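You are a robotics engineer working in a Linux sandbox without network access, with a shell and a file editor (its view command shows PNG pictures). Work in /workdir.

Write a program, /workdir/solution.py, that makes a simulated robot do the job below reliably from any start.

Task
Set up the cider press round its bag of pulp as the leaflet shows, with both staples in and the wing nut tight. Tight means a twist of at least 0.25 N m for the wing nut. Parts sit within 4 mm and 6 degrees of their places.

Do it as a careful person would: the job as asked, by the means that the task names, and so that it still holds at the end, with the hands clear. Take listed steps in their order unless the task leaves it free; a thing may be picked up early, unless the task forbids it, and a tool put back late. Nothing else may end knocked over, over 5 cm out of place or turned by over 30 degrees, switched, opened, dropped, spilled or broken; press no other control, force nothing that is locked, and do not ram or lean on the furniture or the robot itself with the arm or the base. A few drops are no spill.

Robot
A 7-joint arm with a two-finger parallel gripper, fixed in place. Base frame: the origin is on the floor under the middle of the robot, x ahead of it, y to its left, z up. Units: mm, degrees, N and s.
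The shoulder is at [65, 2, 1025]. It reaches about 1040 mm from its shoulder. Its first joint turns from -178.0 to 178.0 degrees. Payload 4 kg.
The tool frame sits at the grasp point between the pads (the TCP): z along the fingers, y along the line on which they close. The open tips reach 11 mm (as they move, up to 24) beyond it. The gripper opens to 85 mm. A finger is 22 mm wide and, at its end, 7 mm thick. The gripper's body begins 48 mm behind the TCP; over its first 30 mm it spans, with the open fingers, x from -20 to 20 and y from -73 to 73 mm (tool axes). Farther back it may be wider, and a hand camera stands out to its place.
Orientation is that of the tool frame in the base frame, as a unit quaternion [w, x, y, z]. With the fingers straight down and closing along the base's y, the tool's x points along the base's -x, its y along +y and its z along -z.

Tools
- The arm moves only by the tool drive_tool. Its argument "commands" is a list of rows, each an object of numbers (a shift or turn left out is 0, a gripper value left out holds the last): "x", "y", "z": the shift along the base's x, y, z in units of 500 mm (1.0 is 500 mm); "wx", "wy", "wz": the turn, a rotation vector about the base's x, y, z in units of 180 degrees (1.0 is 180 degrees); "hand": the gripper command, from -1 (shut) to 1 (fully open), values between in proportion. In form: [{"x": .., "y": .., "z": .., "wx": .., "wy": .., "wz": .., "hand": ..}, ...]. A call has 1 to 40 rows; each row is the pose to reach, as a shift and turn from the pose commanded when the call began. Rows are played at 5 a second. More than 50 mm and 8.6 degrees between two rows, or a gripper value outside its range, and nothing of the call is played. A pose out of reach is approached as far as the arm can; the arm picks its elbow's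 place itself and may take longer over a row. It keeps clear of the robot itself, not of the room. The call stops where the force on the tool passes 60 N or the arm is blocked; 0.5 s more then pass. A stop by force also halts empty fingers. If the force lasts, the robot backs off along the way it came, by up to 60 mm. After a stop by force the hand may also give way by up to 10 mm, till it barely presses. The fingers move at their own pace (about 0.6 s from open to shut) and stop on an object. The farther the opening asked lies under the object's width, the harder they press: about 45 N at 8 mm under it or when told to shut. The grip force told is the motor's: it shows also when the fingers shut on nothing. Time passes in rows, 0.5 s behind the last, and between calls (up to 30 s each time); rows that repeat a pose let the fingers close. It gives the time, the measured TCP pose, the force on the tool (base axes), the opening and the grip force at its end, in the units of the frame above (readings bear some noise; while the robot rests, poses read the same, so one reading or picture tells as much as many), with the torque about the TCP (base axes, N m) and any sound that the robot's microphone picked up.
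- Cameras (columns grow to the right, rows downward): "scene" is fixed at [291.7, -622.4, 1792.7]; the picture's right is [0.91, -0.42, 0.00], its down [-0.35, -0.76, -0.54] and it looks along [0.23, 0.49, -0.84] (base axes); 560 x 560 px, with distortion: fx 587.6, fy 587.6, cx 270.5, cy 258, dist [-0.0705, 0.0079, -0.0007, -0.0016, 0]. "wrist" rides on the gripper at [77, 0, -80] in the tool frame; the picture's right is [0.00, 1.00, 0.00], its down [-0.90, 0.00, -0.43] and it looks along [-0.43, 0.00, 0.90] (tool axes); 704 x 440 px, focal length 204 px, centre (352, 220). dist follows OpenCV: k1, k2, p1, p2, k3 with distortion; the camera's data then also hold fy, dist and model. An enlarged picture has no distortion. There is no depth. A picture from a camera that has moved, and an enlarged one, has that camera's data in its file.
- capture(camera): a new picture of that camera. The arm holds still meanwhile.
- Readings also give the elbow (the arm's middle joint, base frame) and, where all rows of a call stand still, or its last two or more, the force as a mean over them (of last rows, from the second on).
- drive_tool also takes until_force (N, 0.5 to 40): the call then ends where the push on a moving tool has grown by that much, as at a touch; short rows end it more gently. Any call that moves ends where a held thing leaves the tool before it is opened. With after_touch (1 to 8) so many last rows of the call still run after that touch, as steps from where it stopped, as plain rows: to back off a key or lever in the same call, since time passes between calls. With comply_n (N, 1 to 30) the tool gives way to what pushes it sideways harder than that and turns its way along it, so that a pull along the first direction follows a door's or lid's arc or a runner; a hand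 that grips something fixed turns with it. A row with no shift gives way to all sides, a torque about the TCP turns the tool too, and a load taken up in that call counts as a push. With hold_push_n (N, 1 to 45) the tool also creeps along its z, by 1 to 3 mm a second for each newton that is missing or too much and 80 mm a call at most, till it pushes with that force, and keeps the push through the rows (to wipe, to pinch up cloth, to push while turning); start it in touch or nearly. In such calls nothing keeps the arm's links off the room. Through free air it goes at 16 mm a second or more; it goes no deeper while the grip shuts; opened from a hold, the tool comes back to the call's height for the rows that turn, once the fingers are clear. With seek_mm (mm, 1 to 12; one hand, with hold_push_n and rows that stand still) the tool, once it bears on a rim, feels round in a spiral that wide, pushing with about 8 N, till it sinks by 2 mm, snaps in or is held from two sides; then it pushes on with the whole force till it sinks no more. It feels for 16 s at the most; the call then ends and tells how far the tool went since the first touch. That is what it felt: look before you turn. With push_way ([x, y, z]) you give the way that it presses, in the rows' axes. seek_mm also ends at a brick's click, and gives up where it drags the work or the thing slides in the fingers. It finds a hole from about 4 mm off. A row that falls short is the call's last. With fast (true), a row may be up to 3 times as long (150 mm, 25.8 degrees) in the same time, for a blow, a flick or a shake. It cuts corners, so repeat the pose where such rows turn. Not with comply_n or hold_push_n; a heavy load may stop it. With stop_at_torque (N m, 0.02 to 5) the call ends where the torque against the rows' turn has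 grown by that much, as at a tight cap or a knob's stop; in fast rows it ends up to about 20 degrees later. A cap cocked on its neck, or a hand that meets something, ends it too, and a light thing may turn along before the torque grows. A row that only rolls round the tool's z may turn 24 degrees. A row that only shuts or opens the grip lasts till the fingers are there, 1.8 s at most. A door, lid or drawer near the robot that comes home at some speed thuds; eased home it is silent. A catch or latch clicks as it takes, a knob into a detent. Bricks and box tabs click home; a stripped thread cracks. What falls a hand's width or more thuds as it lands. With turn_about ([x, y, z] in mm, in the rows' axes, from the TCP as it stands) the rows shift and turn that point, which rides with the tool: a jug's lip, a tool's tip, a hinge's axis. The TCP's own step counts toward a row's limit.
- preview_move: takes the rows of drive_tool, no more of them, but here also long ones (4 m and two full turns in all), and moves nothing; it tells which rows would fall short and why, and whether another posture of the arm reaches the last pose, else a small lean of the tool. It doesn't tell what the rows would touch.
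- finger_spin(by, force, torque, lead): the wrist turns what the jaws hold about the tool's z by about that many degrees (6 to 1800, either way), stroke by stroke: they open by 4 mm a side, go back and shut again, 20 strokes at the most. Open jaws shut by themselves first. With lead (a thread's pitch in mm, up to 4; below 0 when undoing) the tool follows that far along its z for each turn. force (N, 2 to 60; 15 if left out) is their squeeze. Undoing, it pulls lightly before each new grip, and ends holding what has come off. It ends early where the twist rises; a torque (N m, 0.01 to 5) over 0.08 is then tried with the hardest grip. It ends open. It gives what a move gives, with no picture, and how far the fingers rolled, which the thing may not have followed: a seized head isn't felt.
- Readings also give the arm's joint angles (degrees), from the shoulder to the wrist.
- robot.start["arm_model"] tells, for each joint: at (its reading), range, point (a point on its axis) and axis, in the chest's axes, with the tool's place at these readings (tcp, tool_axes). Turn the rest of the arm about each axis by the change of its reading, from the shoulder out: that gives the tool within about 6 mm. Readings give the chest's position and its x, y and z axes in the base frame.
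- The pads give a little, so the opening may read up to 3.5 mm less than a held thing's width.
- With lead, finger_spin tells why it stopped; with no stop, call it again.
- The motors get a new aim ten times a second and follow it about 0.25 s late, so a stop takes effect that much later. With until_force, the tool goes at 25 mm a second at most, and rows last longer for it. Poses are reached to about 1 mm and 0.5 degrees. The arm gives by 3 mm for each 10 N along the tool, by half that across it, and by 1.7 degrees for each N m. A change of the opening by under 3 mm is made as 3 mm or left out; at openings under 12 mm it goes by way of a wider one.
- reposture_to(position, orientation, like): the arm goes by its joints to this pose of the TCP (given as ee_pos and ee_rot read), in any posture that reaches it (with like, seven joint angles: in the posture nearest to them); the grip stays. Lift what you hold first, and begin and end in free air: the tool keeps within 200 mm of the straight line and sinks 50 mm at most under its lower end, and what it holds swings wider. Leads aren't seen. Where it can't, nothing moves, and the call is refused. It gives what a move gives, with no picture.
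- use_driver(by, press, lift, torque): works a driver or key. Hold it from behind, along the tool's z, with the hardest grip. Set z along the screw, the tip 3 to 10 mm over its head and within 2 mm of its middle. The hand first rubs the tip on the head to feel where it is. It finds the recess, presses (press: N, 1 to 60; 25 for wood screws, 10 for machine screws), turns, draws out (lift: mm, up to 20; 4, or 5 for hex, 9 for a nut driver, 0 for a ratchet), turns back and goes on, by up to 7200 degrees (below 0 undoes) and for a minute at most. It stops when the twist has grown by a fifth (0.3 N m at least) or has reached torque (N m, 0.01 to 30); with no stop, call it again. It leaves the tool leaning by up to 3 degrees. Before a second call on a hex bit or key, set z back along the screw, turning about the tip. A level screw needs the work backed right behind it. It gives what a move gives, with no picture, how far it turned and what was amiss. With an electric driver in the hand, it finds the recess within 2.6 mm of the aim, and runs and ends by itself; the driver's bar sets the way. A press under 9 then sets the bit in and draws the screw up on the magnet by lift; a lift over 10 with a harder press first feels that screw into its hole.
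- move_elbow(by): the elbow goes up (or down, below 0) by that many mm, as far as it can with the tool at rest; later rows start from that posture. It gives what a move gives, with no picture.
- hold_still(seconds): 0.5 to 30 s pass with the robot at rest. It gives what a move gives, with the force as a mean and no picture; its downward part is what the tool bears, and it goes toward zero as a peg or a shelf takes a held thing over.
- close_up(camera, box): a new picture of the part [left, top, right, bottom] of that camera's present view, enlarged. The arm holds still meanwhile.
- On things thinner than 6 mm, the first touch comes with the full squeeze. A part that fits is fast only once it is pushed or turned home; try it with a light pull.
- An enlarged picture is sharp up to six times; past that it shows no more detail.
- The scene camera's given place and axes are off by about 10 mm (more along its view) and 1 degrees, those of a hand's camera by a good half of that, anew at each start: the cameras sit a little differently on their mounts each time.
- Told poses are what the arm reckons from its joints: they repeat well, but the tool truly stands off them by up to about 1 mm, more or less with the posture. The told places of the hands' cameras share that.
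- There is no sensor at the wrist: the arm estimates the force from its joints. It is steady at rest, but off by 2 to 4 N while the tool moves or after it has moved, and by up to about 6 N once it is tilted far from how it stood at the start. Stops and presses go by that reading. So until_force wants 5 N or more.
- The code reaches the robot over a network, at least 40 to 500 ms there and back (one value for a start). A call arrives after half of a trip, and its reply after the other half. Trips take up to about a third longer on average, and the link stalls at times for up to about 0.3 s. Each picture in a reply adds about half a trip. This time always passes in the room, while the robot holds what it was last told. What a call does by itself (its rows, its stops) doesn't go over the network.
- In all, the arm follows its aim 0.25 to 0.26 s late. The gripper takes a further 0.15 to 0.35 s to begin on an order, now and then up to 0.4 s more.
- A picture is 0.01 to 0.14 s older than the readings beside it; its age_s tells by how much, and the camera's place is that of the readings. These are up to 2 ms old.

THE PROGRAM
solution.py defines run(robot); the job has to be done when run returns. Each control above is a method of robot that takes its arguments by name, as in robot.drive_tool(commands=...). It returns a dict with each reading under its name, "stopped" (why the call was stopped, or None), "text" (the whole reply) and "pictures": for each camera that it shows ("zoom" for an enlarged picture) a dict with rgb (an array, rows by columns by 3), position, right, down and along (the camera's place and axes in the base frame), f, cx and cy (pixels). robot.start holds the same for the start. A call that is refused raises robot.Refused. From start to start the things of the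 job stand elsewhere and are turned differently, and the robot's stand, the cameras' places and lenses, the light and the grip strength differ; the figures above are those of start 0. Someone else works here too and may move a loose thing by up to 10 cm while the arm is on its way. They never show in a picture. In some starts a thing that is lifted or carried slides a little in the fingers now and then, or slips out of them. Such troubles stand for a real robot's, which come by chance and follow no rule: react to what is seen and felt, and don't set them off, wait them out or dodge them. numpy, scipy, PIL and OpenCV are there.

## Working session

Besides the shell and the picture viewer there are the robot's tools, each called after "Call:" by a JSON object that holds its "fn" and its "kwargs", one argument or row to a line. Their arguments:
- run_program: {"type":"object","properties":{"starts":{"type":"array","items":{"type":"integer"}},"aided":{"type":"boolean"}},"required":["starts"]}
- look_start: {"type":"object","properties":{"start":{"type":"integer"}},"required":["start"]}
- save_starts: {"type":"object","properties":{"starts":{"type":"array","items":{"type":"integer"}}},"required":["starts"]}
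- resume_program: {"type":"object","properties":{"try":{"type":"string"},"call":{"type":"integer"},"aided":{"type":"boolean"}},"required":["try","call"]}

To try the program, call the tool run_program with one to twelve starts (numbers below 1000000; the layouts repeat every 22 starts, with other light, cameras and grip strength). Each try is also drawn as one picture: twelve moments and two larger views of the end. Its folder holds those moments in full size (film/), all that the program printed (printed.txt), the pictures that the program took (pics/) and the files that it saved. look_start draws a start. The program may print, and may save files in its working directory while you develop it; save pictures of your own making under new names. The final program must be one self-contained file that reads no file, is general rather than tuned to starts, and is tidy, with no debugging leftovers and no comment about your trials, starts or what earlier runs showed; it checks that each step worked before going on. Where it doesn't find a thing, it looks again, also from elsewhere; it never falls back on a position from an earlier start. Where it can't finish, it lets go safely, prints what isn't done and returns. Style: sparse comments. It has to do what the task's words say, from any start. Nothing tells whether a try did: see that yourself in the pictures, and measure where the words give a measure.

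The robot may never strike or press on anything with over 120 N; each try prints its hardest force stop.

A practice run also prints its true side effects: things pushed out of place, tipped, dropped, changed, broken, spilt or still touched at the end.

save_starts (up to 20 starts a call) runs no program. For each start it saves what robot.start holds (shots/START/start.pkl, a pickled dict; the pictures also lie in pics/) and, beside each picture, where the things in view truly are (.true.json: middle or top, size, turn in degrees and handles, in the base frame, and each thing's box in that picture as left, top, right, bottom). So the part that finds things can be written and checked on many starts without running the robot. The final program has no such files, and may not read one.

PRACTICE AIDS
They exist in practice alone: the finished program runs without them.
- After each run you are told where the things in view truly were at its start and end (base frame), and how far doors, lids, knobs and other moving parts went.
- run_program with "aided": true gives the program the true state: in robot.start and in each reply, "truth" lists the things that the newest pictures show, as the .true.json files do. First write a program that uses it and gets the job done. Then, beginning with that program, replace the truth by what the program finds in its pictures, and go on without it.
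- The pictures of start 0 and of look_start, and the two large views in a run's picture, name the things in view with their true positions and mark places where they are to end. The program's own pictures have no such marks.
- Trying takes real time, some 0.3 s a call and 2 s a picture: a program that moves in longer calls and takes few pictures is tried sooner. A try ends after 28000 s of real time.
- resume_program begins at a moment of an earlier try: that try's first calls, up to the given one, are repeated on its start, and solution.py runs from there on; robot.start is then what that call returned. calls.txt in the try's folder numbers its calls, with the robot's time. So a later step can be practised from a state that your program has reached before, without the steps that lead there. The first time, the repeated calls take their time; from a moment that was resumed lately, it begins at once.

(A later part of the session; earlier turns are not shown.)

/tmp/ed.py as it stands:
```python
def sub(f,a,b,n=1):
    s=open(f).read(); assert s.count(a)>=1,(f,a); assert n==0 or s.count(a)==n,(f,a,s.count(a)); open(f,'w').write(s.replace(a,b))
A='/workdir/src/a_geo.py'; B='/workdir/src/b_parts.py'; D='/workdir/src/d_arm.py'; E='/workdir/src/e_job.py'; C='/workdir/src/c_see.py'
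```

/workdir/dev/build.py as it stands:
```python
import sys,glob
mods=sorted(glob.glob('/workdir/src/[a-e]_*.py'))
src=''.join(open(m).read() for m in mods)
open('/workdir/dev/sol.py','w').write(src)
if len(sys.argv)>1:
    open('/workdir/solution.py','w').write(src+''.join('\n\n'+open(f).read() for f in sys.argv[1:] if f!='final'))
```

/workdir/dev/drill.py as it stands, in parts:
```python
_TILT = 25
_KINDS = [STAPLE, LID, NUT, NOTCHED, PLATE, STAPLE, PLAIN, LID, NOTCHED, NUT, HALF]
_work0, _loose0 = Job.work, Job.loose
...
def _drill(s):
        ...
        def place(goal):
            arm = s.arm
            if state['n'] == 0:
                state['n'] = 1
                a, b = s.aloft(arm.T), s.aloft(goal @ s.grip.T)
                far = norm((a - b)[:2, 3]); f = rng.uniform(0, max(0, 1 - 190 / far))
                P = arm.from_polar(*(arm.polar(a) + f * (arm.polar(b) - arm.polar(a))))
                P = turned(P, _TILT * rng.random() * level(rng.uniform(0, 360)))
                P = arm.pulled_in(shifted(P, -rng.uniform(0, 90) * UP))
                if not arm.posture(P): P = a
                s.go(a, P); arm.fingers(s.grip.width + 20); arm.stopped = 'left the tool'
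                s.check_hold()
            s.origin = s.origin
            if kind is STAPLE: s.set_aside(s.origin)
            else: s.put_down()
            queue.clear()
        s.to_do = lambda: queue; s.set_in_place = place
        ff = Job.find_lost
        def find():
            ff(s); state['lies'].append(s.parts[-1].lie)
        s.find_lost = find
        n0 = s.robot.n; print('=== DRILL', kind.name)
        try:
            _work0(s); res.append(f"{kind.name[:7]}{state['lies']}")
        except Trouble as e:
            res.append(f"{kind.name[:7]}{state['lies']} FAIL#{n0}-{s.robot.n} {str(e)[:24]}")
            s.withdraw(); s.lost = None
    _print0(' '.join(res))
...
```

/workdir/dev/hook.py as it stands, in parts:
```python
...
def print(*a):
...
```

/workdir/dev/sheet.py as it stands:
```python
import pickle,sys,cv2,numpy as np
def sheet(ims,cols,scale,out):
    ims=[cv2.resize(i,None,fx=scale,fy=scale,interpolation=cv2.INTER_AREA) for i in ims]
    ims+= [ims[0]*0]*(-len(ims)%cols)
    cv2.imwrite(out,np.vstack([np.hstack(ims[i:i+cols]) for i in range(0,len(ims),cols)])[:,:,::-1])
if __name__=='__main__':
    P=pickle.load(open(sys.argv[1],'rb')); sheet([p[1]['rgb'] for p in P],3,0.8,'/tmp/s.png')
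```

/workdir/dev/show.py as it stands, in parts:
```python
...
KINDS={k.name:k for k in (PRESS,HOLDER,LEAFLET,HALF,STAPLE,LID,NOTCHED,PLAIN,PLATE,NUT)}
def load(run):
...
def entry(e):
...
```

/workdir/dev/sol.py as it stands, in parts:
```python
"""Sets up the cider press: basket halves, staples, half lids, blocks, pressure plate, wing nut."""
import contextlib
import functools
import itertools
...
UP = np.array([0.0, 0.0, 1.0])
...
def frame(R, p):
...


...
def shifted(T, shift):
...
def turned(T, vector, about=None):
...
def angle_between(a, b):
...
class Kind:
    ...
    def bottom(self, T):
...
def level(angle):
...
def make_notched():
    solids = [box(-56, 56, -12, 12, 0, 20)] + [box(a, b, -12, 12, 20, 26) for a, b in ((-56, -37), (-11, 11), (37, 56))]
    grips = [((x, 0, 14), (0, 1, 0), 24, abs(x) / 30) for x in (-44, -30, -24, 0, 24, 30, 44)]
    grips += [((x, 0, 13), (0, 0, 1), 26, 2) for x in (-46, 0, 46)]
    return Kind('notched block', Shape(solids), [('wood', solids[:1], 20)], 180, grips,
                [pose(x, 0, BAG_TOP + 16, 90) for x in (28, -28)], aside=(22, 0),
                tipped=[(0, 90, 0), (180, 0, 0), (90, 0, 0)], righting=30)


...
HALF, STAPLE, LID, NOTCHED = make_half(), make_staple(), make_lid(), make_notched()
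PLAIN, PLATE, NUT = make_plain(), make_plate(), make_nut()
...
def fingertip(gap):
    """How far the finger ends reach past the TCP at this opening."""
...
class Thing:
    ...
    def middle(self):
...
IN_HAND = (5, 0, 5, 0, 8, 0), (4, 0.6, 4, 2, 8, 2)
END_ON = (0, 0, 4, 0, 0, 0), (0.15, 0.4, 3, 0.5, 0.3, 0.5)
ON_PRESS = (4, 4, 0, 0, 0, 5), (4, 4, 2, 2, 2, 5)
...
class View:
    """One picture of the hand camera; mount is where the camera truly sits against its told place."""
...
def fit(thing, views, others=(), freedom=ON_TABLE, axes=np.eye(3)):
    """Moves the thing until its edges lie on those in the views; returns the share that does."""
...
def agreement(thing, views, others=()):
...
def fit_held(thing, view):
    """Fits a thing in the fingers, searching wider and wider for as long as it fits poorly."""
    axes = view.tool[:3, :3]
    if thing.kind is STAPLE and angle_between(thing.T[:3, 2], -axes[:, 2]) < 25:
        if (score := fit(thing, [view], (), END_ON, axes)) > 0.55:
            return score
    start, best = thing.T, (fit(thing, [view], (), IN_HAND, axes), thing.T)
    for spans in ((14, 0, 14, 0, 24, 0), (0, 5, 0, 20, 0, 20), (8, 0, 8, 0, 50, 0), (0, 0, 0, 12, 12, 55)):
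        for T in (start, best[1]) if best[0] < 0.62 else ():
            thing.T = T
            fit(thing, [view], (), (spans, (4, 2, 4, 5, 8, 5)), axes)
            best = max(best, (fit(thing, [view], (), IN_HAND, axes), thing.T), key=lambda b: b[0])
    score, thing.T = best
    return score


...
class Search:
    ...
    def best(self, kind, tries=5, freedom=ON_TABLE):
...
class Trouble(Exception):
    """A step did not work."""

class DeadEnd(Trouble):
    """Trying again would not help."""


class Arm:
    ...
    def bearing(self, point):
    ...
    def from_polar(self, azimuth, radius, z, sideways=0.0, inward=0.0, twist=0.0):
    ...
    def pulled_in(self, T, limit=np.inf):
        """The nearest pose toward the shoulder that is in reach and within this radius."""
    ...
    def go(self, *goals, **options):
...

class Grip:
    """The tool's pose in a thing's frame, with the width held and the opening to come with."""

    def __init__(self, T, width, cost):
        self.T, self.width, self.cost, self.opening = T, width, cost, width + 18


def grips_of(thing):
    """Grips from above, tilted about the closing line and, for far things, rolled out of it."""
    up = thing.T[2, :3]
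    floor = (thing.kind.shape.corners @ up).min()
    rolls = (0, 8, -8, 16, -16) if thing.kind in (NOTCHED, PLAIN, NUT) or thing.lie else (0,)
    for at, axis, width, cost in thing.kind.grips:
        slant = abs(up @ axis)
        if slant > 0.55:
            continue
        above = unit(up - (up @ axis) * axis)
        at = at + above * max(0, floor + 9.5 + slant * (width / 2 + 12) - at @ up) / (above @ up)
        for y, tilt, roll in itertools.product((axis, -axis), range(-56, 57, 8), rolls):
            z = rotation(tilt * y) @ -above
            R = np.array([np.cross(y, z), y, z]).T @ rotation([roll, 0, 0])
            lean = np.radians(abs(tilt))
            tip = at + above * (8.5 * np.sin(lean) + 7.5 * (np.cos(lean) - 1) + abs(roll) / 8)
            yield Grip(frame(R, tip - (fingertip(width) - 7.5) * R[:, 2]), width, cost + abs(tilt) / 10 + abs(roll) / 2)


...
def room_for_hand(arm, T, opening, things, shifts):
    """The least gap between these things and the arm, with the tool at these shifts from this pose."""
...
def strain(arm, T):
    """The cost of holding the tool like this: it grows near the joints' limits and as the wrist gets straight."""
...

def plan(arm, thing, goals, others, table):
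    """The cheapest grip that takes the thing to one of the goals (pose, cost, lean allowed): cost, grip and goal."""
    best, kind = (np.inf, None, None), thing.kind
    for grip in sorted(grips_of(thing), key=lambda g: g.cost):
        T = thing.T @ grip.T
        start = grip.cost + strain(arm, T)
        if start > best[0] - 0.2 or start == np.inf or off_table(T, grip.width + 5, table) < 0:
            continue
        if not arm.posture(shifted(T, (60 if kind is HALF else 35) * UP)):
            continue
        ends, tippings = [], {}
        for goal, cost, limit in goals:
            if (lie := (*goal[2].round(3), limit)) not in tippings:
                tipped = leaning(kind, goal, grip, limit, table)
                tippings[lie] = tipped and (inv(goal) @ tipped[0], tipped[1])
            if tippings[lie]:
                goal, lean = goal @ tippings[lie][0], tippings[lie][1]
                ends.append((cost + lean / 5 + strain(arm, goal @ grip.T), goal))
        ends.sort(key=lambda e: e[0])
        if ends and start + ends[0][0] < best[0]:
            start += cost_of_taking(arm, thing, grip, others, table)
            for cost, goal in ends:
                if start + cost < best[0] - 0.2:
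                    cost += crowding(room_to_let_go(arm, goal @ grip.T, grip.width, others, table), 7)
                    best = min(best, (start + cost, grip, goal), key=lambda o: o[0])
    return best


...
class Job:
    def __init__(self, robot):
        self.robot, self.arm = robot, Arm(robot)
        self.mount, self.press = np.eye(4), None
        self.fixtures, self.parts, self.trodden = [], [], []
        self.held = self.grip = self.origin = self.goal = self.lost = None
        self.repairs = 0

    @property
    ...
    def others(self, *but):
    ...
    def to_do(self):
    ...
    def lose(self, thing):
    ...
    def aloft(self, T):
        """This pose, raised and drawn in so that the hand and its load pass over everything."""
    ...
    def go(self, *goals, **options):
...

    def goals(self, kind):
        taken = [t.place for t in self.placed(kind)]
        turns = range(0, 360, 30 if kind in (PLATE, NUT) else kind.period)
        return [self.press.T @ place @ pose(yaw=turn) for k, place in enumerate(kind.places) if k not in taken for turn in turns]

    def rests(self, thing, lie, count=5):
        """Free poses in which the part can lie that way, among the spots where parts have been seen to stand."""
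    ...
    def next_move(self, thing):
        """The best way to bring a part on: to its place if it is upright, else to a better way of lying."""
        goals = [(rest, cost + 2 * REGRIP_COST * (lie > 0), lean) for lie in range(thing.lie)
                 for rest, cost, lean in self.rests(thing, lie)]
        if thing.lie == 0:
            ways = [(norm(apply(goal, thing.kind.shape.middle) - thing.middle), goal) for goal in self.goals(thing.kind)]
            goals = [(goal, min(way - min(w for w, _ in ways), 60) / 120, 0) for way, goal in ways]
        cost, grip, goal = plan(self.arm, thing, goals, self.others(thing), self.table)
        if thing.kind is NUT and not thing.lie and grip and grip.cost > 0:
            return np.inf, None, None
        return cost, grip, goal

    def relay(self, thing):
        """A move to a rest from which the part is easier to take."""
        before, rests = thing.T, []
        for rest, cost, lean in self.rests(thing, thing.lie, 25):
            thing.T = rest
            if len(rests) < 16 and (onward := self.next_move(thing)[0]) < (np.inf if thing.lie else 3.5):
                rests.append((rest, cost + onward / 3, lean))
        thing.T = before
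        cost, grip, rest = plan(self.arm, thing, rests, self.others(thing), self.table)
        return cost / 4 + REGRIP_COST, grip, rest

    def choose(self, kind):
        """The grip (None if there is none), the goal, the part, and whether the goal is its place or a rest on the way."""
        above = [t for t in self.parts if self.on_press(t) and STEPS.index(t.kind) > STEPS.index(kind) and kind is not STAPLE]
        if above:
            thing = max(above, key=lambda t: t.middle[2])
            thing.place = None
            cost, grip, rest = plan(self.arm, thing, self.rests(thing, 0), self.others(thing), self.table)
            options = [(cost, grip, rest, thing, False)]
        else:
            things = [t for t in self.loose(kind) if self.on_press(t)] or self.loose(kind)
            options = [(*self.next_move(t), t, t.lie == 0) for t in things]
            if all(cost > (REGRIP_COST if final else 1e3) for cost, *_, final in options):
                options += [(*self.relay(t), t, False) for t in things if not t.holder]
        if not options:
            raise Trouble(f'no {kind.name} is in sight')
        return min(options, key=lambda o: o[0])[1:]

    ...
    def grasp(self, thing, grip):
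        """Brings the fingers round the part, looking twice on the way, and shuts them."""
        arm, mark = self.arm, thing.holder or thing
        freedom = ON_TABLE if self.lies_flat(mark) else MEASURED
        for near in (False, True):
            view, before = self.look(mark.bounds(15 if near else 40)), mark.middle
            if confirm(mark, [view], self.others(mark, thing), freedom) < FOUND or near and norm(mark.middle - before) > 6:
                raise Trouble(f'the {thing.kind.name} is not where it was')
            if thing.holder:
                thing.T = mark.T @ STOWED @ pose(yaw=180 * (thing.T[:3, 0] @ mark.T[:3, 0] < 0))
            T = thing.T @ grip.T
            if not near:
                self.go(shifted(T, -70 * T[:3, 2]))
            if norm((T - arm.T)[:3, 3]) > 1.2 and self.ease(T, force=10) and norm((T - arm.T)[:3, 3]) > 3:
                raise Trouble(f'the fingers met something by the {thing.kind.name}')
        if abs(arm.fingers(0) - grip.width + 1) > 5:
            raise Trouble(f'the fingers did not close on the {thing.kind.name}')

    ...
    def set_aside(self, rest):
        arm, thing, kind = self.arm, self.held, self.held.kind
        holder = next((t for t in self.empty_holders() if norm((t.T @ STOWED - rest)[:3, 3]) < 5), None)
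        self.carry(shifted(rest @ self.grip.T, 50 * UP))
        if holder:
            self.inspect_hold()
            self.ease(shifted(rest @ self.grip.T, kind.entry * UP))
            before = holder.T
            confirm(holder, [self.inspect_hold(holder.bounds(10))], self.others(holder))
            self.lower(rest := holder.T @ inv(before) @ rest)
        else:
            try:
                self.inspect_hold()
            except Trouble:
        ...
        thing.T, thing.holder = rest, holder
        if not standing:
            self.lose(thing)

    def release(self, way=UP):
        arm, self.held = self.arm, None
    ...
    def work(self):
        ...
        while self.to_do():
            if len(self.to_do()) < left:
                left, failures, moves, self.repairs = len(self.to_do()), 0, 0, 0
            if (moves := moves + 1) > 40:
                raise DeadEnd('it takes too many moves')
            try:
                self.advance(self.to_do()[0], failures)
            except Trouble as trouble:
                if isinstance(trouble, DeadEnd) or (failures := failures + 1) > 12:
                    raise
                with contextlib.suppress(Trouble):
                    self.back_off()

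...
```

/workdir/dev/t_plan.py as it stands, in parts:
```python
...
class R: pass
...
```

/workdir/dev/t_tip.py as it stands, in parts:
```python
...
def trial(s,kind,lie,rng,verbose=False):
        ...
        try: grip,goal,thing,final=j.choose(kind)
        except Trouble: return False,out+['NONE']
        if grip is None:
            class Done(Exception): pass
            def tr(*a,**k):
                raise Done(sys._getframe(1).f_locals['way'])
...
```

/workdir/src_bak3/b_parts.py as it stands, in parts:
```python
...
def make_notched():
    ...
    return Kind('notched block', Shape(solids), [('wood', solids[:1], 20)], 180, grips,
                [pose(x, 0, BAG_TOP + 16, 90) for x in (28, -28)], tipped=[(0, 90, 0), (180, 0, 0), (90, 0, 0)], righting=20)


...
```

View /tmp/s.png

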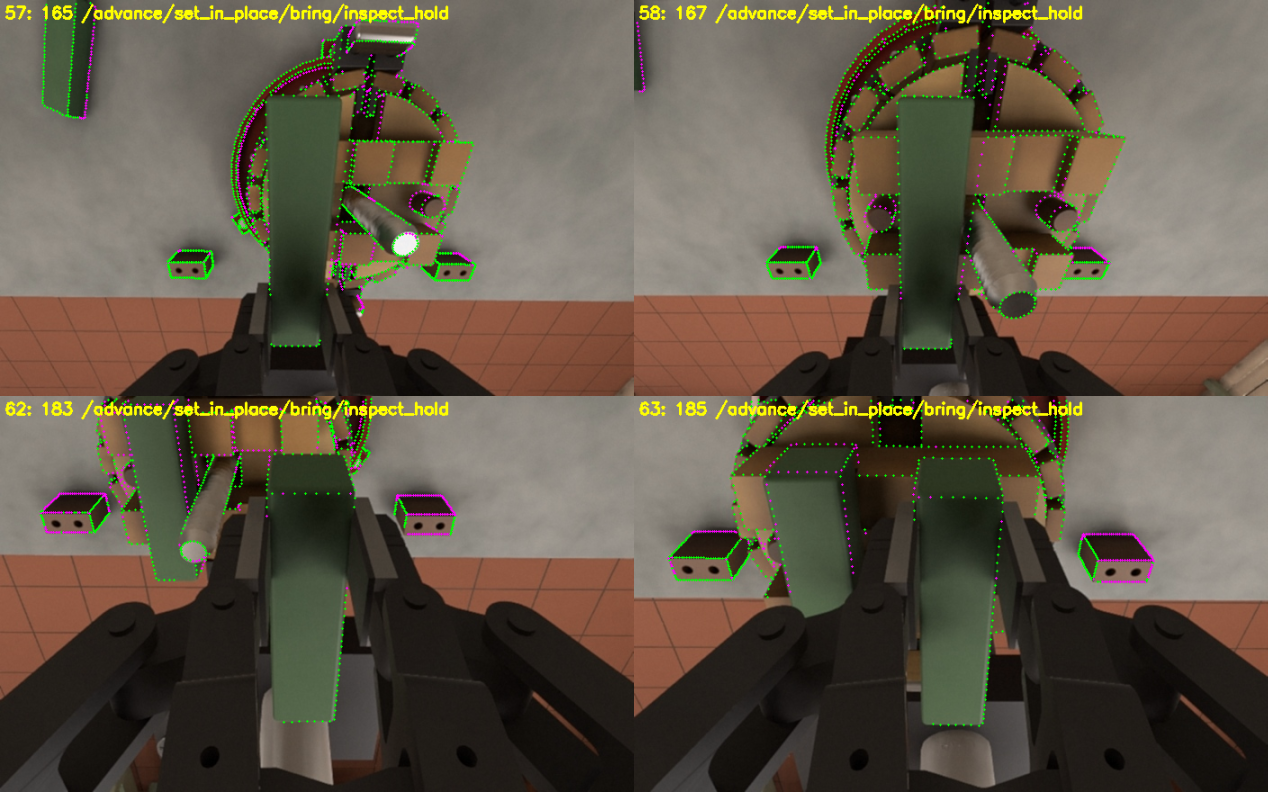

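```bash
cd /workdir/dev; cat > t_held.py <<'E'
from show import *
import re,collections
np.set_printoptions(suppress=True,precision=1,linewidth=160)
def cases(runs):
    out=[]
    for f in sorted(sum((glob.glob(f'/workdir/runs/{r}*/log.txt') for r in runs),[])):
        run=f.split('/')[3]; L=open(f).read().split('\n'); P=load(run)
        for i,l in enumerate(L):
            if l.startswith('#') and 'inspect_hold' in l and ' pic' in l:
                k=int(l.split()[1][3:]); x=L[i+1]
                if not x.startswith('   fit') or not P[k][5]: continue
                name=re.match(r'   fit (.*?) [01]\.\d\d moved',x).group(1); kind=KINDS[name]
                d,r,at=(np.array(a.split(),float) for a in re.findall(r'\[([^\]]*)\]',x)[:3])
                v,things=entry(P[k]); 
                if L[i+2].startswith('   fit '+name) : continue
                t=min([t for t in things if t.kind is kind],key=lambda t:norm(t.middle-at),default=None)
                if t is None or norm(t.middle-at)>1: continue
                ax=v.tool[:3,:3]; T0=shifted(turned(t.T,-(ax@r),t.middle),-(ax@d))
                tr=[q for q in P[k][5] if name in q['name'] and 'holder' not in q['name']]
                if not tr: continue
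                q=min(tr,key=lambda q:norm(np.array(q['centre'])-at))
                if norm(np.array(q['centre'])-at)>20: continue
                out.append((run,k,name,P[k][:3],T0,np.array(q['centre']),q.get('tilt') or 0,q['yaw']))
    return out
if __name__=='__main__':
    C=cases(sys.argv[1:])
    for c in C: c[3][0]['rgb']=cv2.imencode('.jpg',c[3][0]['rgb'],[1,97])[1]
    pickle.dump(C,open('/tmp/held.pkl','wb')); print(len(C))
E
OMP_NUM_THREADS=1 python3 t_held.py 020 021 022 023
cat > t_held2.py <<'E'
from show import *
import collections
np.set_printoptions(suppress=True,precision=1,linewidth=160)
C=pickle.load(open('/tmp/held.pkl','rb')); R=collections.defaultdict(list)
TIGHT_=(0,0,0,0,0,0),(1.5,0.6,1,1,1.2,1.5)
for run,k,name,e,T0,c,tilt,yaw in C:
    if name=='staple': continue
    pic=dict(e[0]); pic['rgb']=cv2.imdecode(pic['rgb'],1); v=View(pic,e[1],e[2]); ax=v.tool[:3,:3]
    row=[]
    for fr in (None,TIGHT_,IN_HAND):
        t=Thing(KINDS[name],T0); q=fit(t,[v],(),fr,ax) if fr else agreement(t,[v])
        row.append((q,norm((t.middle-c)[:2]),t.middle[2]-c[2],angle_between(t.T[:3,2],UP)-tilt))
    R[name].append((run,k,tilt,np.array(row)))
pickle.dump(dict(R),open('/tmp/held2.pkl','wb'))
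for name,rows in R.items():
    A=np.array([r[3] for r in rows]); print(name,len(rows),'rms xy,z,tilt: prior',np.sqrt((A[:,0,1:]**2).mean(0)),'tight',np.sqrt((A[:,1,1:]**2).mean(0)),'free',np.sqrt((A[:,2,1:]**2).mean(0)))
    for run,k,tilt,a in rows:
        if (abs(a[1:,1:])>[2.2,3,3.5]).any(): print('    ',run,k,'tilt',tilt,'tight %.2f'%a[1,0],a[1,1:],'free %.2f'%a[2,0],a[2,1:])
E
OMP_NUM_THREADS=1 python3 t_held2.py
```

```text
526
basket half 93 rms xy,z,tilt: prior [1.7 1.  0.6] tight [1.7 1.  0.6] free [1.7 1.  0.5]
     020_start1 18 tilt 0 tight 0.67 [ 2.6 -0.2  0.6] free 0.69 [ 2.4 -0.6  0.7]
     020_start5 18 tilt 0 tight 0.65 [2.4 1.4 0.2] free 0.75 [ 2.1 -0.8  0.5]
     020_start5 22 tilt 1 tight 0.70 [ 2.5 -0.1 -0.2] free 0.80 [ 2.1 -0.5 -0.4]
     020_start5 23 tilt 0 tight 0.67 [ 2.7 -0.8  0.7] free 0.67 [ 2.7 -0.9  0.7]
     020_start9 18 tilt 0 tight 0.75 [ 2.8 -1.8  0.4] free 0.75 [ 2.8 -1.9  0.4]
     021_start1 26 tilt 0 tight 0.70 [2.9 0.2 0.7] free 0.70 [2.9 0.1 0.7]
     021_start14 26 tilt 4 tight 0.46 [ 3.7  2.5 -3.8] free 0.63 [ 2.2 -1.4 -2.1]
     021_start9 17 tilt 0 tight 0.82 [ 2.9 -1.4  0.5] free 0.81 [ 2.8 -1.5  0.5]
     021_start9 18 tilt 0 tight 0.77 [ 2.8 -1.5  0.4] free 0.77 [ 2.7 -1.5  0.4]
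     021_start9 23 tilt 2 tight 0.46 [ 2.1  2.3 -1.6] free 0.61 [ 2.8 -1.1 -0.8]
     022_start12 39 tilt 5 tight 0.89 [3.2 0.2 0.3] free 0.89 [3.4 0.2 0.3]
     022_start12 48 tilt 0 tight 0.79 [2.4 0.4 0.3] free 0.79 [2.4 0.4 0.4]
     022_start12 49 tilt 0 tight 0.70 [ 2.9 -0.6  0.6] free 0.70 [ 2.9 -0.7  0.7]
     022_start2 22 tilt 0 tight 0.80 [2.5 0.8 0.4] free 0.80 [2.5 0.8 0.4]
     022_start20 23 tilt 0 tight 0.70 [ 2.4 -0.8  0.8] free 0.70 [ 2.4 -0.9  0.8]
     023_start47 25 tilt 0 tight 0.71 [2.4 0.2 0.3] free 0.71 [2.4 0.1 0.3]
     023_start55 23 tilt 0 tight 0.68 [3.  0.6 0.3] free 0.67 [3.  0.6 0.3]
     023_start59 31 tilt 0 tight 0.72 [ 2.1 -0.5  0.4] free 0.72 [ 2.3 -0.8  0.7]
     023_start9 17 tilt 0 tight 0.82 [ 2.6 -1.7  0.1] free 0.81 [ 2.6 -1.8  0.1]
     023_start9 18 tilt 0 tight 0.75 [ 2.8 -2.2  0.4] free 0.75 [ 2.7 -2.3  0.4]
half lid 79 rms xy,z,tilt: prior [1.1 1.2 1.8] tight [1.1 1.1 1.7] free [1.1 1.1 2. ]
     020_start5 37 tilt 0 tight 0.80 [2.4 0.2 3.4] free 0.75 [2.6 3.3 5.7]
     020_start5 38 tilt 5 tight 0.80 [ 2.7  2.3 -4.8] free 0.77 [ 2.5  1.7 -3.7]
     021_start14 50 tilt 2 tight 0.74 [ 0.3 -2.5  2.9] free 0.80 [ 1.1 -0.9  5.8]
     021_start14 51 tilt 6 tight 0.81 [ 1.6  0.9 -5.7] free 0.82 [ 1.4  1.4 -5.5]
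     023_start14 37 tilt 0 tight 0.72 [ 0.4 -0.2  0.5] free 0.76 [ 2.2 -0.9  7.2]
     023_start14 38 tilt 7 tight 0.76 [ 2.2 -0.1 -6.2] free 0.76 [ 2.2 -0.1 -6.1]
     023_start47 49 tilt 8 tight 0.46 [ 0.4  0.6 -5.5] free 0.77 [ 0.3  1.  -1.4]
     023_start51 45 tilt 0 tight 0.74 [ 1.  -2.8  4.1] free 0.79 [ 1.4 -0.1  5.7]
     023_start51 46 tilt 6 tight 0.78 [ 2.  -0.3 -5.1] free 0.78 [ 2.  -0.2 -5. ]
     023_start55 42 tilt 0 tight 0.65 [0.5 0.2 0.5] free 0.73 [1.3 4.  2.8]
     023_start55 43 tilt 3 tight 0.83 [ 1.7  3.3 -2. ] free 0.82 [ 1.6  2.9 -2. ]
     023_start9 85 tilt 1 tight 0.84 [ 0.2 -3.1 -0.1] free 0.84 [ 0.1 -3.2  0.1]
notched block 82 rms xy,z,tilt: prior [1.3 0.8 1.1] tight [1.3 0.8 0.8] free [1.3 0.9 0.5]
     020_start5 48 tilt 4 tight 0.44 [ 0.8  2.3 -3.6] free 0.90 [ 1.2 -1.2 -0.4]
     020_start5 52 tilt 8 tight 0.73 [ 1.6 -0.7 -5.2] free 0.55 [ 1.7  2.9 -1.6]
     022_start10 79 tilt 0 tight 0.82 [ 2.2 -1.2  0.1] free 0.80 [ 2.1 -0.6  0.5]
     022_start10 80 tilt 0 tight 0.84 [ 2.2 -2.1  0.4] free 0.84 [ 2.3 -2.2  0.5]
     022_start12 74 tilt 0 tight 0.87 [ 2.5 -0.7  0.6] free 0.88 [ 2.5 -0.7  0.7]
     022_start12 78 tilt 0 tight 0.89 [ 2.2 -0.5  0.5] free 0.88 [ 2.2 -0.5  0.5]
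     023_start9 95 tilt 1 tight 0.87 [ 3.2 -1.5  0.3] free 0.86 [ 3.5 -1.7  0.5]
     023_start9 133 tilt 30 tight 0.87 [ 2.5 -1.7  0.1] free 0.87 [ 2.6 -1.8  0.1]
     023_start9 149 tilt 30 tight 0.88 [ 2.7 -1.1 -0. ] free 0.88 [ 2.9 -1.2 -0. ]
     023_start9 158 tilt 30 tight 0.88 [ 3.  -1.3  0. ] free 0.87 [ 2.9 -1.3  0.1]
     023_start9 181 tilt 30 tight 0.88 [ 2.3 -1.7  0.2] free 0.88 [ 2.4 -1.7  0.2]
plain block 96 rms xy,z,tilt: prior [1.5 1.4 1.5] tight [1.4 1.4 1.3] free [1.5 1.9 1.5]
     020_start4 67 tilt 4 tight 0.84 [ 2.8 -0.2 -3.1] free 0.67 [ 3.5  0.2 -3.2]
     020_start4 68 tilt 4 tight 0.88 [ 2.2 -0.2 -2.1] free 0.87 [ 2.7 -0.6 -1.5]
     020_start4 77 tilt 2 tight 0.65 [ 0.4 -3.9 -1.5] free 0.84 [ 0.6 -0.8 -0.2]
     020_start4 92 tilt 2 tight 0.69 [ 0.3  1.6 -1.7] free 0.67 [1.  7.  3.7]
     020_start5 57 tilt 0 tight 0.73 [ 3.4 -1.1  1.1] free 0.84 [ 2.1 -1.8  0.4]
     021_start4 62 tilt 0 tight 0.78 [2.8 0.4 0.2] free 0.80 [2.9 0.4 0.2]
     021_start4 65 tilt 0 tight 0.74 [ 2.1 -0.   0.5] free 0.82 [ 4.2 -3.2  3.4]
     021_start4 66 tilt 3 tight 0.79 [ 2.9 -2.  -2.6] free 0.81 [ 2.4 -4.   3. ]
     022_start10 106 tilt 2 tight 0.74 [ 0.5 -1.3 -1.8] free 0.78 [ 1.8 -3.8  1.2]
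     022_start12 84 tilt 5 tight 0.76 [ 4.5 -0.5 -4.5] free 0.83 [ 1.1 -2.5 -2.5]
     022_start20 70 tilt 0 tight 0.79 [ 1.9 -1.3  0.6] free 0.79 [ 3.  -1.8  0.5]
     022_start20 71 tilt 1 tight 0.82 [ 2.6 -1.4  0. ] free 0.79 [ 2.3 -1.1  0.6]
     023_start14 82 tilt 0 tight 0.83 [ 2.2 -1.7  0.8] free 0.82 [ 2.4 -1.9  0.9]
     023_start14 83 tilt 1 tight 0.82 [ 1.3 -1.2 -0.9] free 0.81 [ 2.4 -2.7  0.7]
     023_start42 62 tilt 0 tight 0.86 [ 2.6 -1.3  0.2] free 0.80 [ 1.2 -1.1  2.9]
     023_start42 63 tilt 3 tight 0.83 [ 2.6 -0.3 -1. ] free 0.87 [ 3.2 -0.9  0.3]
     023_start45 57 tilt 0 tight 0.82 [ 1.  -1.5  1.3] free 0.74 [0.6 4.8 6.7]
     023_start45 58 tilt 7 tight 0.65 [ 0.5  5.3 -6.3] free 0.67 [ 0.5  7.  -4.2]
     023_start51 66 tilt 1 tight 0.86 [ 2.1 -1.7  0.2] free 0.82 [ 2.8 -2.8  0.4]
     023_start59 65 tilt 0 tight 0.88 [ 2.6 -1.1  0.5] free 0.88 [ 2.6 -1.1  0.7]
     023_start59 66 tilt 1 tight 0.82 [ 2.6 -1.2 -0.4] free 0.87 [ 3.7 -2.9  1.3]
pressure plate 39 rms xy,z,tilt: prior [1.  0.8 0.5] tight [1.  0.6 0.6] free [1.  0.6 0.7]
wing nut 43 rms xy,z,tilt: prior [1.2 0.8 1.3] tight [1.3 0.8 1.3] free [1.2 0.8 0.9]
     022_start10 131 tilt 21 tight 0.72 [ 3.2 -0.7 -1.1] free 0.67 [ 2.5 -0.6 -1.3]
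     023_start42 72 tilt 8 tight 0.55 [ 3.3 -2.5 -7.1] free 0.75 [ 1.3 -0.2 -2.9]
```

```bash
cd /workdir/dev; cat > t_held3.py <<'E'
from show import *
import collections
np.set_printoptions(suppress=True,precision=2,linewidth=160)
C=pickle.load(open('/tmp/held.pkl','rb')); R=collections.defaultdict(list)
Z=(0,)*6
V=[(Z,(1.5,0.6,1,1,1.2,1.5)),(Z,(.6,0.6,.4,.5,.4,1)),(Z,(.3,0.4,.2,.3,.2,.7)),IN_HAND]
seen={(c[0],c[1]) for c in C}
for run,k,name,e,T0,c,tilt,yaw in C:
    if name=='staple' or (run,k-1) in seen: continue
    pic=dict(e[0]); pic['rgb']=cv2.imdecode(pic['rgb'],1); v=View(pic,e[1],e[2]); ax=v.tool[:3,:3]
    row=[]
    for fr in V:
        t=Thing(KINDS[name],T0); q=fit(t,[v],(),fr,ax)
        row.append((q,norm((t.middle-c)[:2]),t.middle[2]-c[2],angle_between(t.T[:3,2],UP)-tilt))
    R[name].append((run,k,tilt,np.array(row)))
for name,rows in R.items():
    A=np.array([r[3] for r in rows]); print(name,len(rows),'free',np.sqrt((A[:,3,1:]**2).mean(0)),abs(A[:,3,1:]).max(0))
    for i in range(3):
        out=[]
        for m in (0.06,0.1,0.15):
            B=np.where((A[:,i,0]>A[:,3,0]-m)[:,None],A[:,i,1:],A[:,3,1:]); out.append(f'{np.sqrt((B**2).mean(0))} max {abs(B).max(0)}')
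        print('   ',i,' | '.join(out))
E
OMP_NUM_THREADS=1 python3 t_held3.py
```

```text
basket half 51 free [1.64 0.96 0.48] [3.42 2.4  1.57]
    0 [1.64 0.9  0.46] max [3.18 2.21 1.57] | [1.64 0.9  0.46] max [3.18 2.21 1.57] | [1.65 0.87 0.45] max [3.18 2.21 1.57]
    1 [1.63 0.86 0.44] max [3.19 2.09 1.59] | [1.64 0.83 0.44] max [3.19 2.09 1.59] | [1.65 0.81 0.44] max [3.19 2.09 1.59]
    2 [1.63 0.9  0.42] max [3.15 2.4  1.61] | [1.63 0.82 0.42] max [3.15 2.04 1.61] | [1.63 0.8  0.42] max [3.15 2.04 1.61]
half lid 41 free [1.06 1.17 2.21] [2.55 4.04 7.2 ]
    0 [0.98 1.13 1.27] max [2.42 4.04 4.14] | [0.98 1.05 1.18] max [2.42 2.79 4.14] | [0.98 1.05 1.18] max [2.42 2.79 4.14]
    1 [0.98 0.94 1.52] max [1.88 4.04 5.84] | [0.97 0.7  1.4 ] max [1.88 2.22 5.84] | [0.99 0.84 1.39] max [1.88 3.06 5.84]
    2 [1.03 1.05 1.74] max [2.55 4.04 5.84] | [1.03 0.86 1.63] max [2.55 3.29 5.84] | [0.98 0.69 1.37] max [1.76 1.78 5.84]
notched block 44 free [1.39 0.91 0.52] [2.91 2.9  1.59]
    0 [1.39 0.82 0.9 ] max [2.97 1.73 5.19] | [1.39 0.82 0.9 ] max [2.97 1.73 5.19] | [1.39 0.83 0.93] max [2.97 1.73 5.19]
    1 [1.36 0.8  1.18] max [3.06 1.64 7.38] | [1.36 0.8  1.18] max [3.06 1.64 7.38] | [1.35 0.82 1.28] max [3.06 1.66 7.38]
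    2 [1.35 0.8  1.21] max [3.1  1.6  7.69] | [1.35 0.8  1.21] max [3.1  1.6  7.69] | [1.35 0.8  1.21] max [3.1  1.6  7.69]
plain block 48 free [1.49 1.82 1.65] [4.24 7.03 6.68]
    0 [1.43 1.27 1.09] max [4.24 3.22 3.42] | [1.32 1.18 0.98] max [2.8  2.07 3.12] | [1.38 1.14 1.04] max [3.38 2.07 3.12]
    1 [1.38 1.16 1.07] max [4.24 3.22 3.53] | [1.33 1.02 0.91] max [3.28 2.06 3.53] | [1.33 1.02 0.91] max [3.28 2.06 3.53]
    2 [1.25 1.04 0.88] max [2.86 2.09 3.15] | [1.31 1.01 0.88] max [3.41 2.09 3.15] | [1.32 1.01 0.91] max [3.41 2.09 3.15]
pressure plate 20 free [1.01 0.5  0.78] [1.78 1.15 1.31]
    0 [1.   0.5  0.64] max [1.77 1.02 1.14] | [1.   0.56 0.59] max [1.77 1.12 1.08] | [1.   0.56 0.59] max [1.77 1.12 1.08]
    1 [1.   0.49 0.53] max [1.71 1.04 1.14] | [1.   0.49 0.53] max [1.71 1.04 1.14] | [1.01 0.63 0.47] max [1.71 1.8  0.9 ]
    2 [1.01 0.51 0.41] max [1.65 1.45 1.14] | [1.01 0.51 0.41] max [1.65 1.45 1.14] | [1.01 0.51 0.41] max [1.65 1.45 1.14]
wing nut 25 free [1.33 0.8  1.08] [2.53 2.19 2.93]
    0 [1.35 0.74 0.96] max [3.21 2.14 2.93] | [1.35 0.74 0.96] max [3.21 2.14 2.93] | [1.35 0.74 0.96] max [3.21 2.14 2.93]
    1 [1.27 0.66 0.84] max [2.68 2.13 2.93] | [1.3  0.7  0.78] max [2.68 2.13 2.93] | [1.3  0.7  0.78] max [2.68 2.13 2.93]
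    2 [1.25 0.65 0.76] max [2.4  2.16 2.93] | [1.25 0.65 0.76] max [2.4  2.16 2.93] | [1.28 0.71 0.69] max [2.4  2.16 2.93]
```

```bash
cd /workdir/dev; python3 - <<'E'
exec(open('/tmp/ed.py').read())
sub(C,"END_ON = (0, 0, 4,","UNMOVED = (0, 0, 0, 0, 0, 0), (1, 0.6, 0.6, 0.7, 0.7, 1.2)\nEND_ON = (0, 0, 4,")
sub(C,'''"""Fits a thing in the fingers, searching wider and wider for as long as it fits poorly."""''','''"""Fits a thing in the fingers; it counts as slid only where a wider search fits clearly better."""''')
sub(C,'''    score, thing.T = best
    return score
''','''    thing.T = start
    if (score := fit(thing, [view], (), UNMOVED, axes)) < max(best[0] - 0.1, 0.55):
        score, thing.T = max(best, (score, thing.T), key=lambda b: b[0])
    return score
''')
sub(B,"tipped=[(0, 90, 0), (180, 0, 0), (90, 0, 0)], righting=30)","tipped=[(0, 90, 0), (180, 0, 0), (90, 0, 0)], righting=20)")
sub(E,"self.go(shifted(T, -70 * T[:3, 2]))","self.go(arm.pulled_in(shifted(T, -70 * T[:3, 2])))")
# grips that went wrong cost more
sub(D if 'class Grip' in open(D).read() else E,'''    """The tool's pose in a thing's frame, with the width held and the opening to come with."""

    def __init__(self, T, width, cost):
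        self.T, self.width, self.cost, self.opening = T, width, cost, width + 18
''','''    """The tool's pose in a thing's frame, with the width held and the opening to come with."""

    def __init__(self, T, width, cost, family):
        self.T, self.width, self.cost, self.family, self.opening = T, width, cost, family, width + 18
''')
sub(E,"    for at, axis, width, cost in thing.kind.grips:\n","    for k, (at, axis, width, cost) in enumerate(thing.kind.grips):\n")
sub(E,"yield Grip(frame(R, tip - (fingertip(width) - 7.5) * R[:, 2]), width, cost + abs(tilt) / 10 + abs(roll) / 2)",
 "yield Grip(frame(R, tip - (fingertip(width) - 7.5) * R[:, 2]), width,\n                       cost + abs(tilt) / 10 + abs(roll) / 2, (thing.kind, k))")
sub(E,'''def plan(arm, thing, goals, others, table):
    """The cheapest grip that takes the thing to one of the goals (pose, cost, lean allowed): cost, grip and goal."""
''','''def plan(arm, thing, goals, others, table, faults):
    """The cheapest grip that takes the thing to one of the goals (pose, cost, lean allowed): cost, grip and goal.
    Faults counts how often each family of grips has gone wrong."""
''')
sub(E,"start = grip.cost + strain(arm, T)","start = grip.cost + strain(arm, T) + 3 * faults[grip.family] ** 2")
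sub(E,"plan(self.arm, thing, goals, self.others(thing), self.table)","self.plan(thing, goals)")
sub(E,"plan(self.arm, thing, rests, self.others(thing), self.table)","self.plan(thing, rests)")
sub(E,"plan(self.arm, thing, self.rests(thing, 0), self.others(thing), self.table)","self.plan(thing, self.rests(thing, 0))")
sub(E,'''    def goals(self, kind):
''','''    def plan(self, thing, goals):
        return plan(self.arm, thing, goals, self.others(thing), self.table, self.faults)

    def goals(self, kind):
''')
sub(E,"        self.repairs = 0\n","        self.repairs, self.faults = 0, collections.Counter()\n")
sub(A,"import contextlib\n","import collections\nimport contextlib\n")
sub(E,'''        except Trouble:
            self.lose(thing)
            raise
        grip.T''','''        except Trouble as trouble:
            self.faults[grip.family] += not isinstance(trouble, Moved)
            self.lose(thing)
            raise
        grip.T''')
sub(E,"raise Trouble(f'the {thing.kind.name} is not where it was')","raise Moved(f'the {thing.kind.name} is not where it was')")
sub(D,'''class DeadEnd(Trouble):''','''class Moved(Trouble):
    """A part is not where it was seen."""


class DeadEnd(Trouble):''')
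sub(E,'''        if not standing:
            self.lose(thing)
''','''        if not standing:
            self.faults[self.grip.family] += 1
            self.lose(thing)
''')
sub(E,'''                left, failures, moves, self.repairs = len(self.to_do()), 0, 0, 0
''','''                left, failures, moves, self.repairs = len(self.to_do()), 0, 0, 0
                self.faults.clear()
''')
E
python3 build.py; OMP_NUM_THREADS=1 timeout 550 python3 t_tip.py 10 notched
```

```text
notched 1 10/10 1s | ok: ->0(10) c2 ; ->0(15) c2 ; ->0(5) c2 ; ->0(15) c2 ; ->0(5) c2 ; ->0(15) c2 ; ->0(20) c2 ; ->0(5) c2 ; ->0(5) c2 ; ->0(10) c2 | bad: 
notched 2 10/10 4s | ok: ->1 c2 ->0(5) c2 ; ->1 c2 ->0(10) c2 ; ->1 c4 ->0(15) c2 ; ->1 c2 ->0(10) c2 ; ->1 c7 ->0(10) c2 ; ->1 c2 ->0(10) c2 ; ->1 c3 ->0( | bad: 
notched 3 10/10 2s | ok: ->0(20) c8 ; ->0(20) c8 ; ->0(20) c8 ; ->0(20) c8 ; ->0(20) c8 ; ->0(20) c8 ; ->0(20) c8 ; ->0(20) c8 ; ->0(20) c8 ; ->0(20) c8 | bad: 
```

```bash
cd /workdir/dev; python3 - <<'E'
exec(open('/tmp/ed.py').read())
sub(B,"tipped=[(0, 90, 0), (180, 0, 0), (90, 0, 0)], righting=20)","tipped=[(0, 90, 0), (180, 0, 0), (90, 0, 0)], righting=10)")
E
python3 build.py; OMP_NUM_THREADS=1 timeout 550 python3 t_tip.py 14 notched
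```

```text
notched 1 14/14 2s | ok: ->0(10) c2 ; ->0(10) c10 ; ->0(5) c2 ; ->0(10) c3 ; ->0(5) c2 ; ->0(10) c3 ; ->0(10) c6 ; ->0(5) c2 ; ->0(5) c2 ; ->0(10) c2 ; ->0 | bad: 
notched 2 14/14 5s | ok: ->1 c2 ->0(5) c2 ; ->1 c2 ->0(10) c2 ; ->1 c4 ->0(10) c3 ; ->1 c2 ->0(10) c2 ; ->1 c7 ->0(10) c2 ; ->1 c2 ->0(10) c2 ; ->1 c3 ->0( | bad: 
notched 3 14/14 3s | ok: ->1 c4 ->0(10) c2 ; ->1 c4 ->0(5) c3 ; ->1 c5 ->0(5) c2 ; ->1 c4 ->0(10) c2 ; ->1 c4 ->0(5) c2 ; ->1 c4 ->0(5) c2 ; ->1 c4 ->0(10) | bad: 
```

```bash
cd /workdir/dev; python3 - <<'E'
s=open('drill.py').read()
a=s.index("                a, b = s.aloft"); b=s.index("                s.go(a, P)")
s=s[:a]+'''                spots = [r[0][:3, 3] for r in s.rests(s.held, 1)]; spot = spots[rng.integers(len(spots))]
                for _ in range(300):
                    P = arm.from_polar(*s.arm.bearing(spot), 0, 0, 0, rng.uniform(-100, 100))
                    P = turned(P, rng.uniform(50, 66) * level(rng.uniform(0, 360)))
                    P = shifted(P, (s.table + rng.uniform(70, 130) - kind.bottom(P @ inv(s.grip.T))) * UP)
                    if strain(arm, P) < 2 and room_for_hand(arm, P, 60, s.others(s.held), [np.zeros(3)]) > 10: break
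                a = s.aloft(arm.T); s.go(a, s.aloft(P))
'''+s[b:].replace("s.go(a, P)","s.go(P)")
s=s.replace("_KINDS = [STAPLE, LID, NUT, NOTCHED, PLATE, STAPLE, PLAIN, LID, NOTCHED, NUT, HALF]","_KINDS = [NOTCHED, PLATE, NOTCHED, LID, NUT, NOTCHED, PLATE, LID, PLAIN, STAPLE, HALF]")
s=s.replace("_work0(s); res","s.faults.clear(); _work0(s); res")
open('drill2.py','w').write(s)
E
python3 build.py hook.py drill2.py
```

```text
(no output)
```

Call:
{"fn": "run_program", "kwargs": {
  "starts": [40,45,9,14],
  "aided": true
}}

```text
start 40: the program ran to its end; ended at 3006 s after 898 calls; force stops 0; side effects: cp lid0 was dropped, not set down; cp plate was dropped, not set down; picture: runs/024_start40/film.png
truly, at the start (base frame, mm): basket half middle [715.0, -150.0, 791.0], turned 90.0 degrees; locking staple middle [447.0, -180.0, 772.0], turned -90.0 degrees; half lid middle [481.0, -264.0, 757.0], turned -72.0 degrees; notched block middle [449.0, 444.0, 753.0], turned 177.0 degrees; plain block middle [625.0, 408.0, 752.0], turned 160.0 degrees; basket half middle [650.0, 156.0, 791.0], turned 75.0 degrees; locking staple middle [447.0, 180.0, 772.0], turned -90.0 degrees; half lid middle [657.0, -444.0, 757.0], turned -98.0 degrees; notched block middle [501.0, 243.0, 753.0], turned -87.0 degrees; plain block middle [742.0, 276.0, 752.0], turned 170.0 degrees; pressure plate middle [527.0, -397.0, 751.0], turned -157.0 degrees; wing nut middle [727.0, 60.0, 758.0], turned -177.0 degrees
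truly, at the end (base frame, mm): basket half middle [626.0, -207.0, 779.0], turned -160.0 degrees; locking staple middle [447.0, -180.0, 772.0], turned -90.0 degrees; half lid middle [623.0, -221.0, 773.0], turned 10.0 degrees; notched block middle [541.0, -314.0, 753.0], turned 0.0 degrees; plain block middle [625.0, 408.0, 752.0], turned 160.0 degrees; basket half middle [555.0, 246.0, 791.0], turned -94.0 degrees; locking staple middle [447.0, 180.0, 772.0], turned -89.0 degrees; half lid middle [657.0, -444.0, 757.0], turned -98.0 degrees; notched block middle [488.0, 347.0, 753.0], turned -180.0 degrees; plain block middle [614.0, -181.0, 784.0], turned -168.0 degrees; pressure plate middle [679.0, -262.0, 756.0], turned -43.0 degrees; wing nut middle [528.0, -212.0, 763.0], turned -9.0 degrees
notched[0] pressur[0] notched[0] half li[0] wing nu[0] notched[3, 1, 0] pressur[1, 1, 1, 1, 1, 1, 1, 1, 1, 1, 1, 1, 1] FAIL#326-570 the pressure plate is no half li[0] plain b[0, 0] staple[1, 1, 1, 1] basket [1] FAIL#804-895 the basket half is lost
 [27 troubles]

start 45: the program ran to its end; ended at 2352 s after 884 calls; force stops 0; side effects: cp lid1 was dropped, not set down; cp plate was dropped, not set down; picture: runs/024_start45/film.png
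truly, at the start (base frame, mm): basket half middle [627.0, -72.0, 791.0], turned 83.0 degrees; locking staple middle [397.0, -130.0, 772.0], turned -90.0 degrees; half lid middle [412.0, -253.0, 757.0], turned 170.0 degrees; notched block middle [528.0, 492.0, 753.0], turned -14.0 degrees; plain block middle [628.0, 320.0, 752.0], turned 155.0 degrees; basket half middle [582.0, 192.0, 791.0], turned 66.0 degrees; locking staple middle [397.0, 230.0, 772.0], turned -90.0 degrees; half lid middle [671.0, -411.0, 757.0], turned 0.0 degrees; notched block middle [343.0, 170.0, 753.0], turned 92.0 degrees; plain block middle [581.0, 410.0, 752.0], turned -158.0 degrees; pressure plate middle [728.0, -226.0, 751.0], turned 143.0 degrees; wing nut middle [465.0, -429.0, 758.0], turned -163.0 degrees
truly, at the end (base frame, mm): basket half middle [648.0, -47.0, 791.0], turned 102.0 degrees; locking staple middle [397.0, -130.0, 772.0], turned 90.0 degrees; half lid middle [412.0, -253.0, 757.0], turned 170.0 degrees; notched block middle [561.0, -223.0, 753.0], turned 180.0 degrees; plain block middle [628.0, 320.0, 752.0], turned 155.0 degrees; basket half middle [548.0, 251.0, 791.0], turned 0.0 degrees; locking staple middle [397.0, 230.0, 772.0], turned -90.0 degrees; half lid middle [509.0, -360.0, 757.0], turned 45.0 degrees; notched block middle [664.0, -303.0, 753.0], turned 0.0 degrees; plain block middle [528.0, 439.0, 752.0], turned 6.0 degrees; pressure plate middle [466.0, 332.0, 751.0], turned 30.0 degrees; wing nut middle [703.0, -206.0, 758.0], turned 180.0 degrees; leaflet middle [837.0, 269.0, 873.0], turned -100.0 degrees
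notched[3, 1, 0] pressur[1, 0] notched[0] half li[0] wing nu[0] notched[3, 3, 1, 0] pressur[1, 1, 0] half li[2, 2, 2, 0] plain b[0] staple[1, 1] basket [1, 0]
 [16 troubles]

start 9: the program ran to its end; ended at 5022 s after 1271 calls; force stops 0; side effects: none; picture: runs/024_start9/film.png
truly, at the start (base frame, mm): basket half middle [730.0, -129.0, 791.0], turned 57.0 degrees; locking staple middle [497.0, -180.0, 772.0], turned -90.0 degrees; half lid middle [598.0, -295.0, 757.0], turned -82.0 degrees; notched block middle [533.0, 389.0, 753.0], turned -148.0 degrees; plain block middle [751.0, 357.0, 752.0], turned -61.0 degrees; basket half middle [662.0, 164.0, 791.0], turned 83.0 degrees; locking staple middle [497.0, 180.0, 772.0], turned -90.0 degrees; half lid middle [522.0, -420.0, 757.0], turned -78.0 degrees; notched block middle [570.0, 286.0, 753.0], turned -156.0 degrees; plain block middle [678.0, 330.0, 752.0], turned -92.0 degrees; pressure plate middle [562.0, -517.0, 751.0], turned -83.0 degrees; wing nut middle [829.0, -276.0, 758.0], turned -134.0 degrees
truly, at the end (base frame, mm): 
notched[0] pressur[1] FAIL#68-154 the pressure plate is lo notched[3] FAIL#156-242 the notched block is los half li[] FAIL#244-329 the half lid is lost wing nu[0, 1, 0, 0, 0, 0, 0, 0, 0, 0, 0, 0, 0, 0, 0, 0, 0, 0, 0] FAIL#331-679 it takes too many moves notched[] FAIL#682-736 the notched block is los half li[] FAIL#738-819 the half lid is lost plain b[0, 0] staple[1, 1, 1, 1, 1, 1, 1, 1, 1, 1, 1, 1, 1, 1, 1, 1, 1, 1, 1, 1] FAIL#889-1231 it takes too many moves basket [0]
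 [21 troubles]

start 14: the program ran to its end; ended at 2020 s after 701 calls; force stops 0; side effects: none; picture: runs/024_start14/film.png
truly, at the start (base frame, mm): basket half middle [632.0, 485.0, 791.0], turned 26.0 degrees; locking staple middle [408.0, 224.0, 772.0], turned -45.0 degrees; half lid middle [542.0, 224.0, 757.0], turned -75.0 degrees; notched block middle [373.0, 597.0, 753.0], turned -115.0 degrees; plain block middle [90.0, 479.0, 752.0], turned 134.0 degrees; basket half middle [59.0, 698.0, 791.0], turned -152.0 degrees; locking staple middle [153.0, 479.0, 772.0], turned -45.0 degrees; half lid middle [590.0, 50.0, 757.0], turned -86.0 degrees; notched block middle [202.0, 808.0, 753.0], turned 156.0 degrees; plain block middle [214.0, 554.0, 752.0], turned -64.0 degrees; pressure plate middle [653.0, 290.0, 751.0], turned 136.0 degrees; wing nut middle [694.0, 148.0, 758.0], turned -15.0 degrees
truly, at the end (base frame, mm): basket half middle [576.0, 434.0, 791.0], turned 90.0 degrees; locking staple middle [408.0, 224.0, 772.0], turned -45.0 degrees; half lid middle [523.0, 247.0, 757.0], turned 90.0 degrees; notched block middle [539.0, 327.0, 753.0], turned -2.0 degrees; plain block middle [90.0, 479.0, 752.0], turned 134.0 degrees; basket half middle [55.0, 695.0, 791.0], turned -156.0 degrees; half lid middle [577.0, 92.0, 757.0], turned 0.0 degrees; plain block middle [204.0, 582.0, 752.0], turned 180.0 degrees; pressure plate middle [290.0, 636.0, 751.0], turned -81.0 degrees; wing nut middle [661.0, 173.0, 758.0], turned -179.0 degrees
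notched[0] FAIL#28-51 the notched block is out pressur[0] notched[3, 3, 1, 0] half li[2, 0] wing nu[0, 0] notched[] FAIL#346-346 the notched block is out pressur[1, 1, 1, 0] half li[0] plain b[0] staple[1, 1] basket [1, 0]
 [15 troubles]
```

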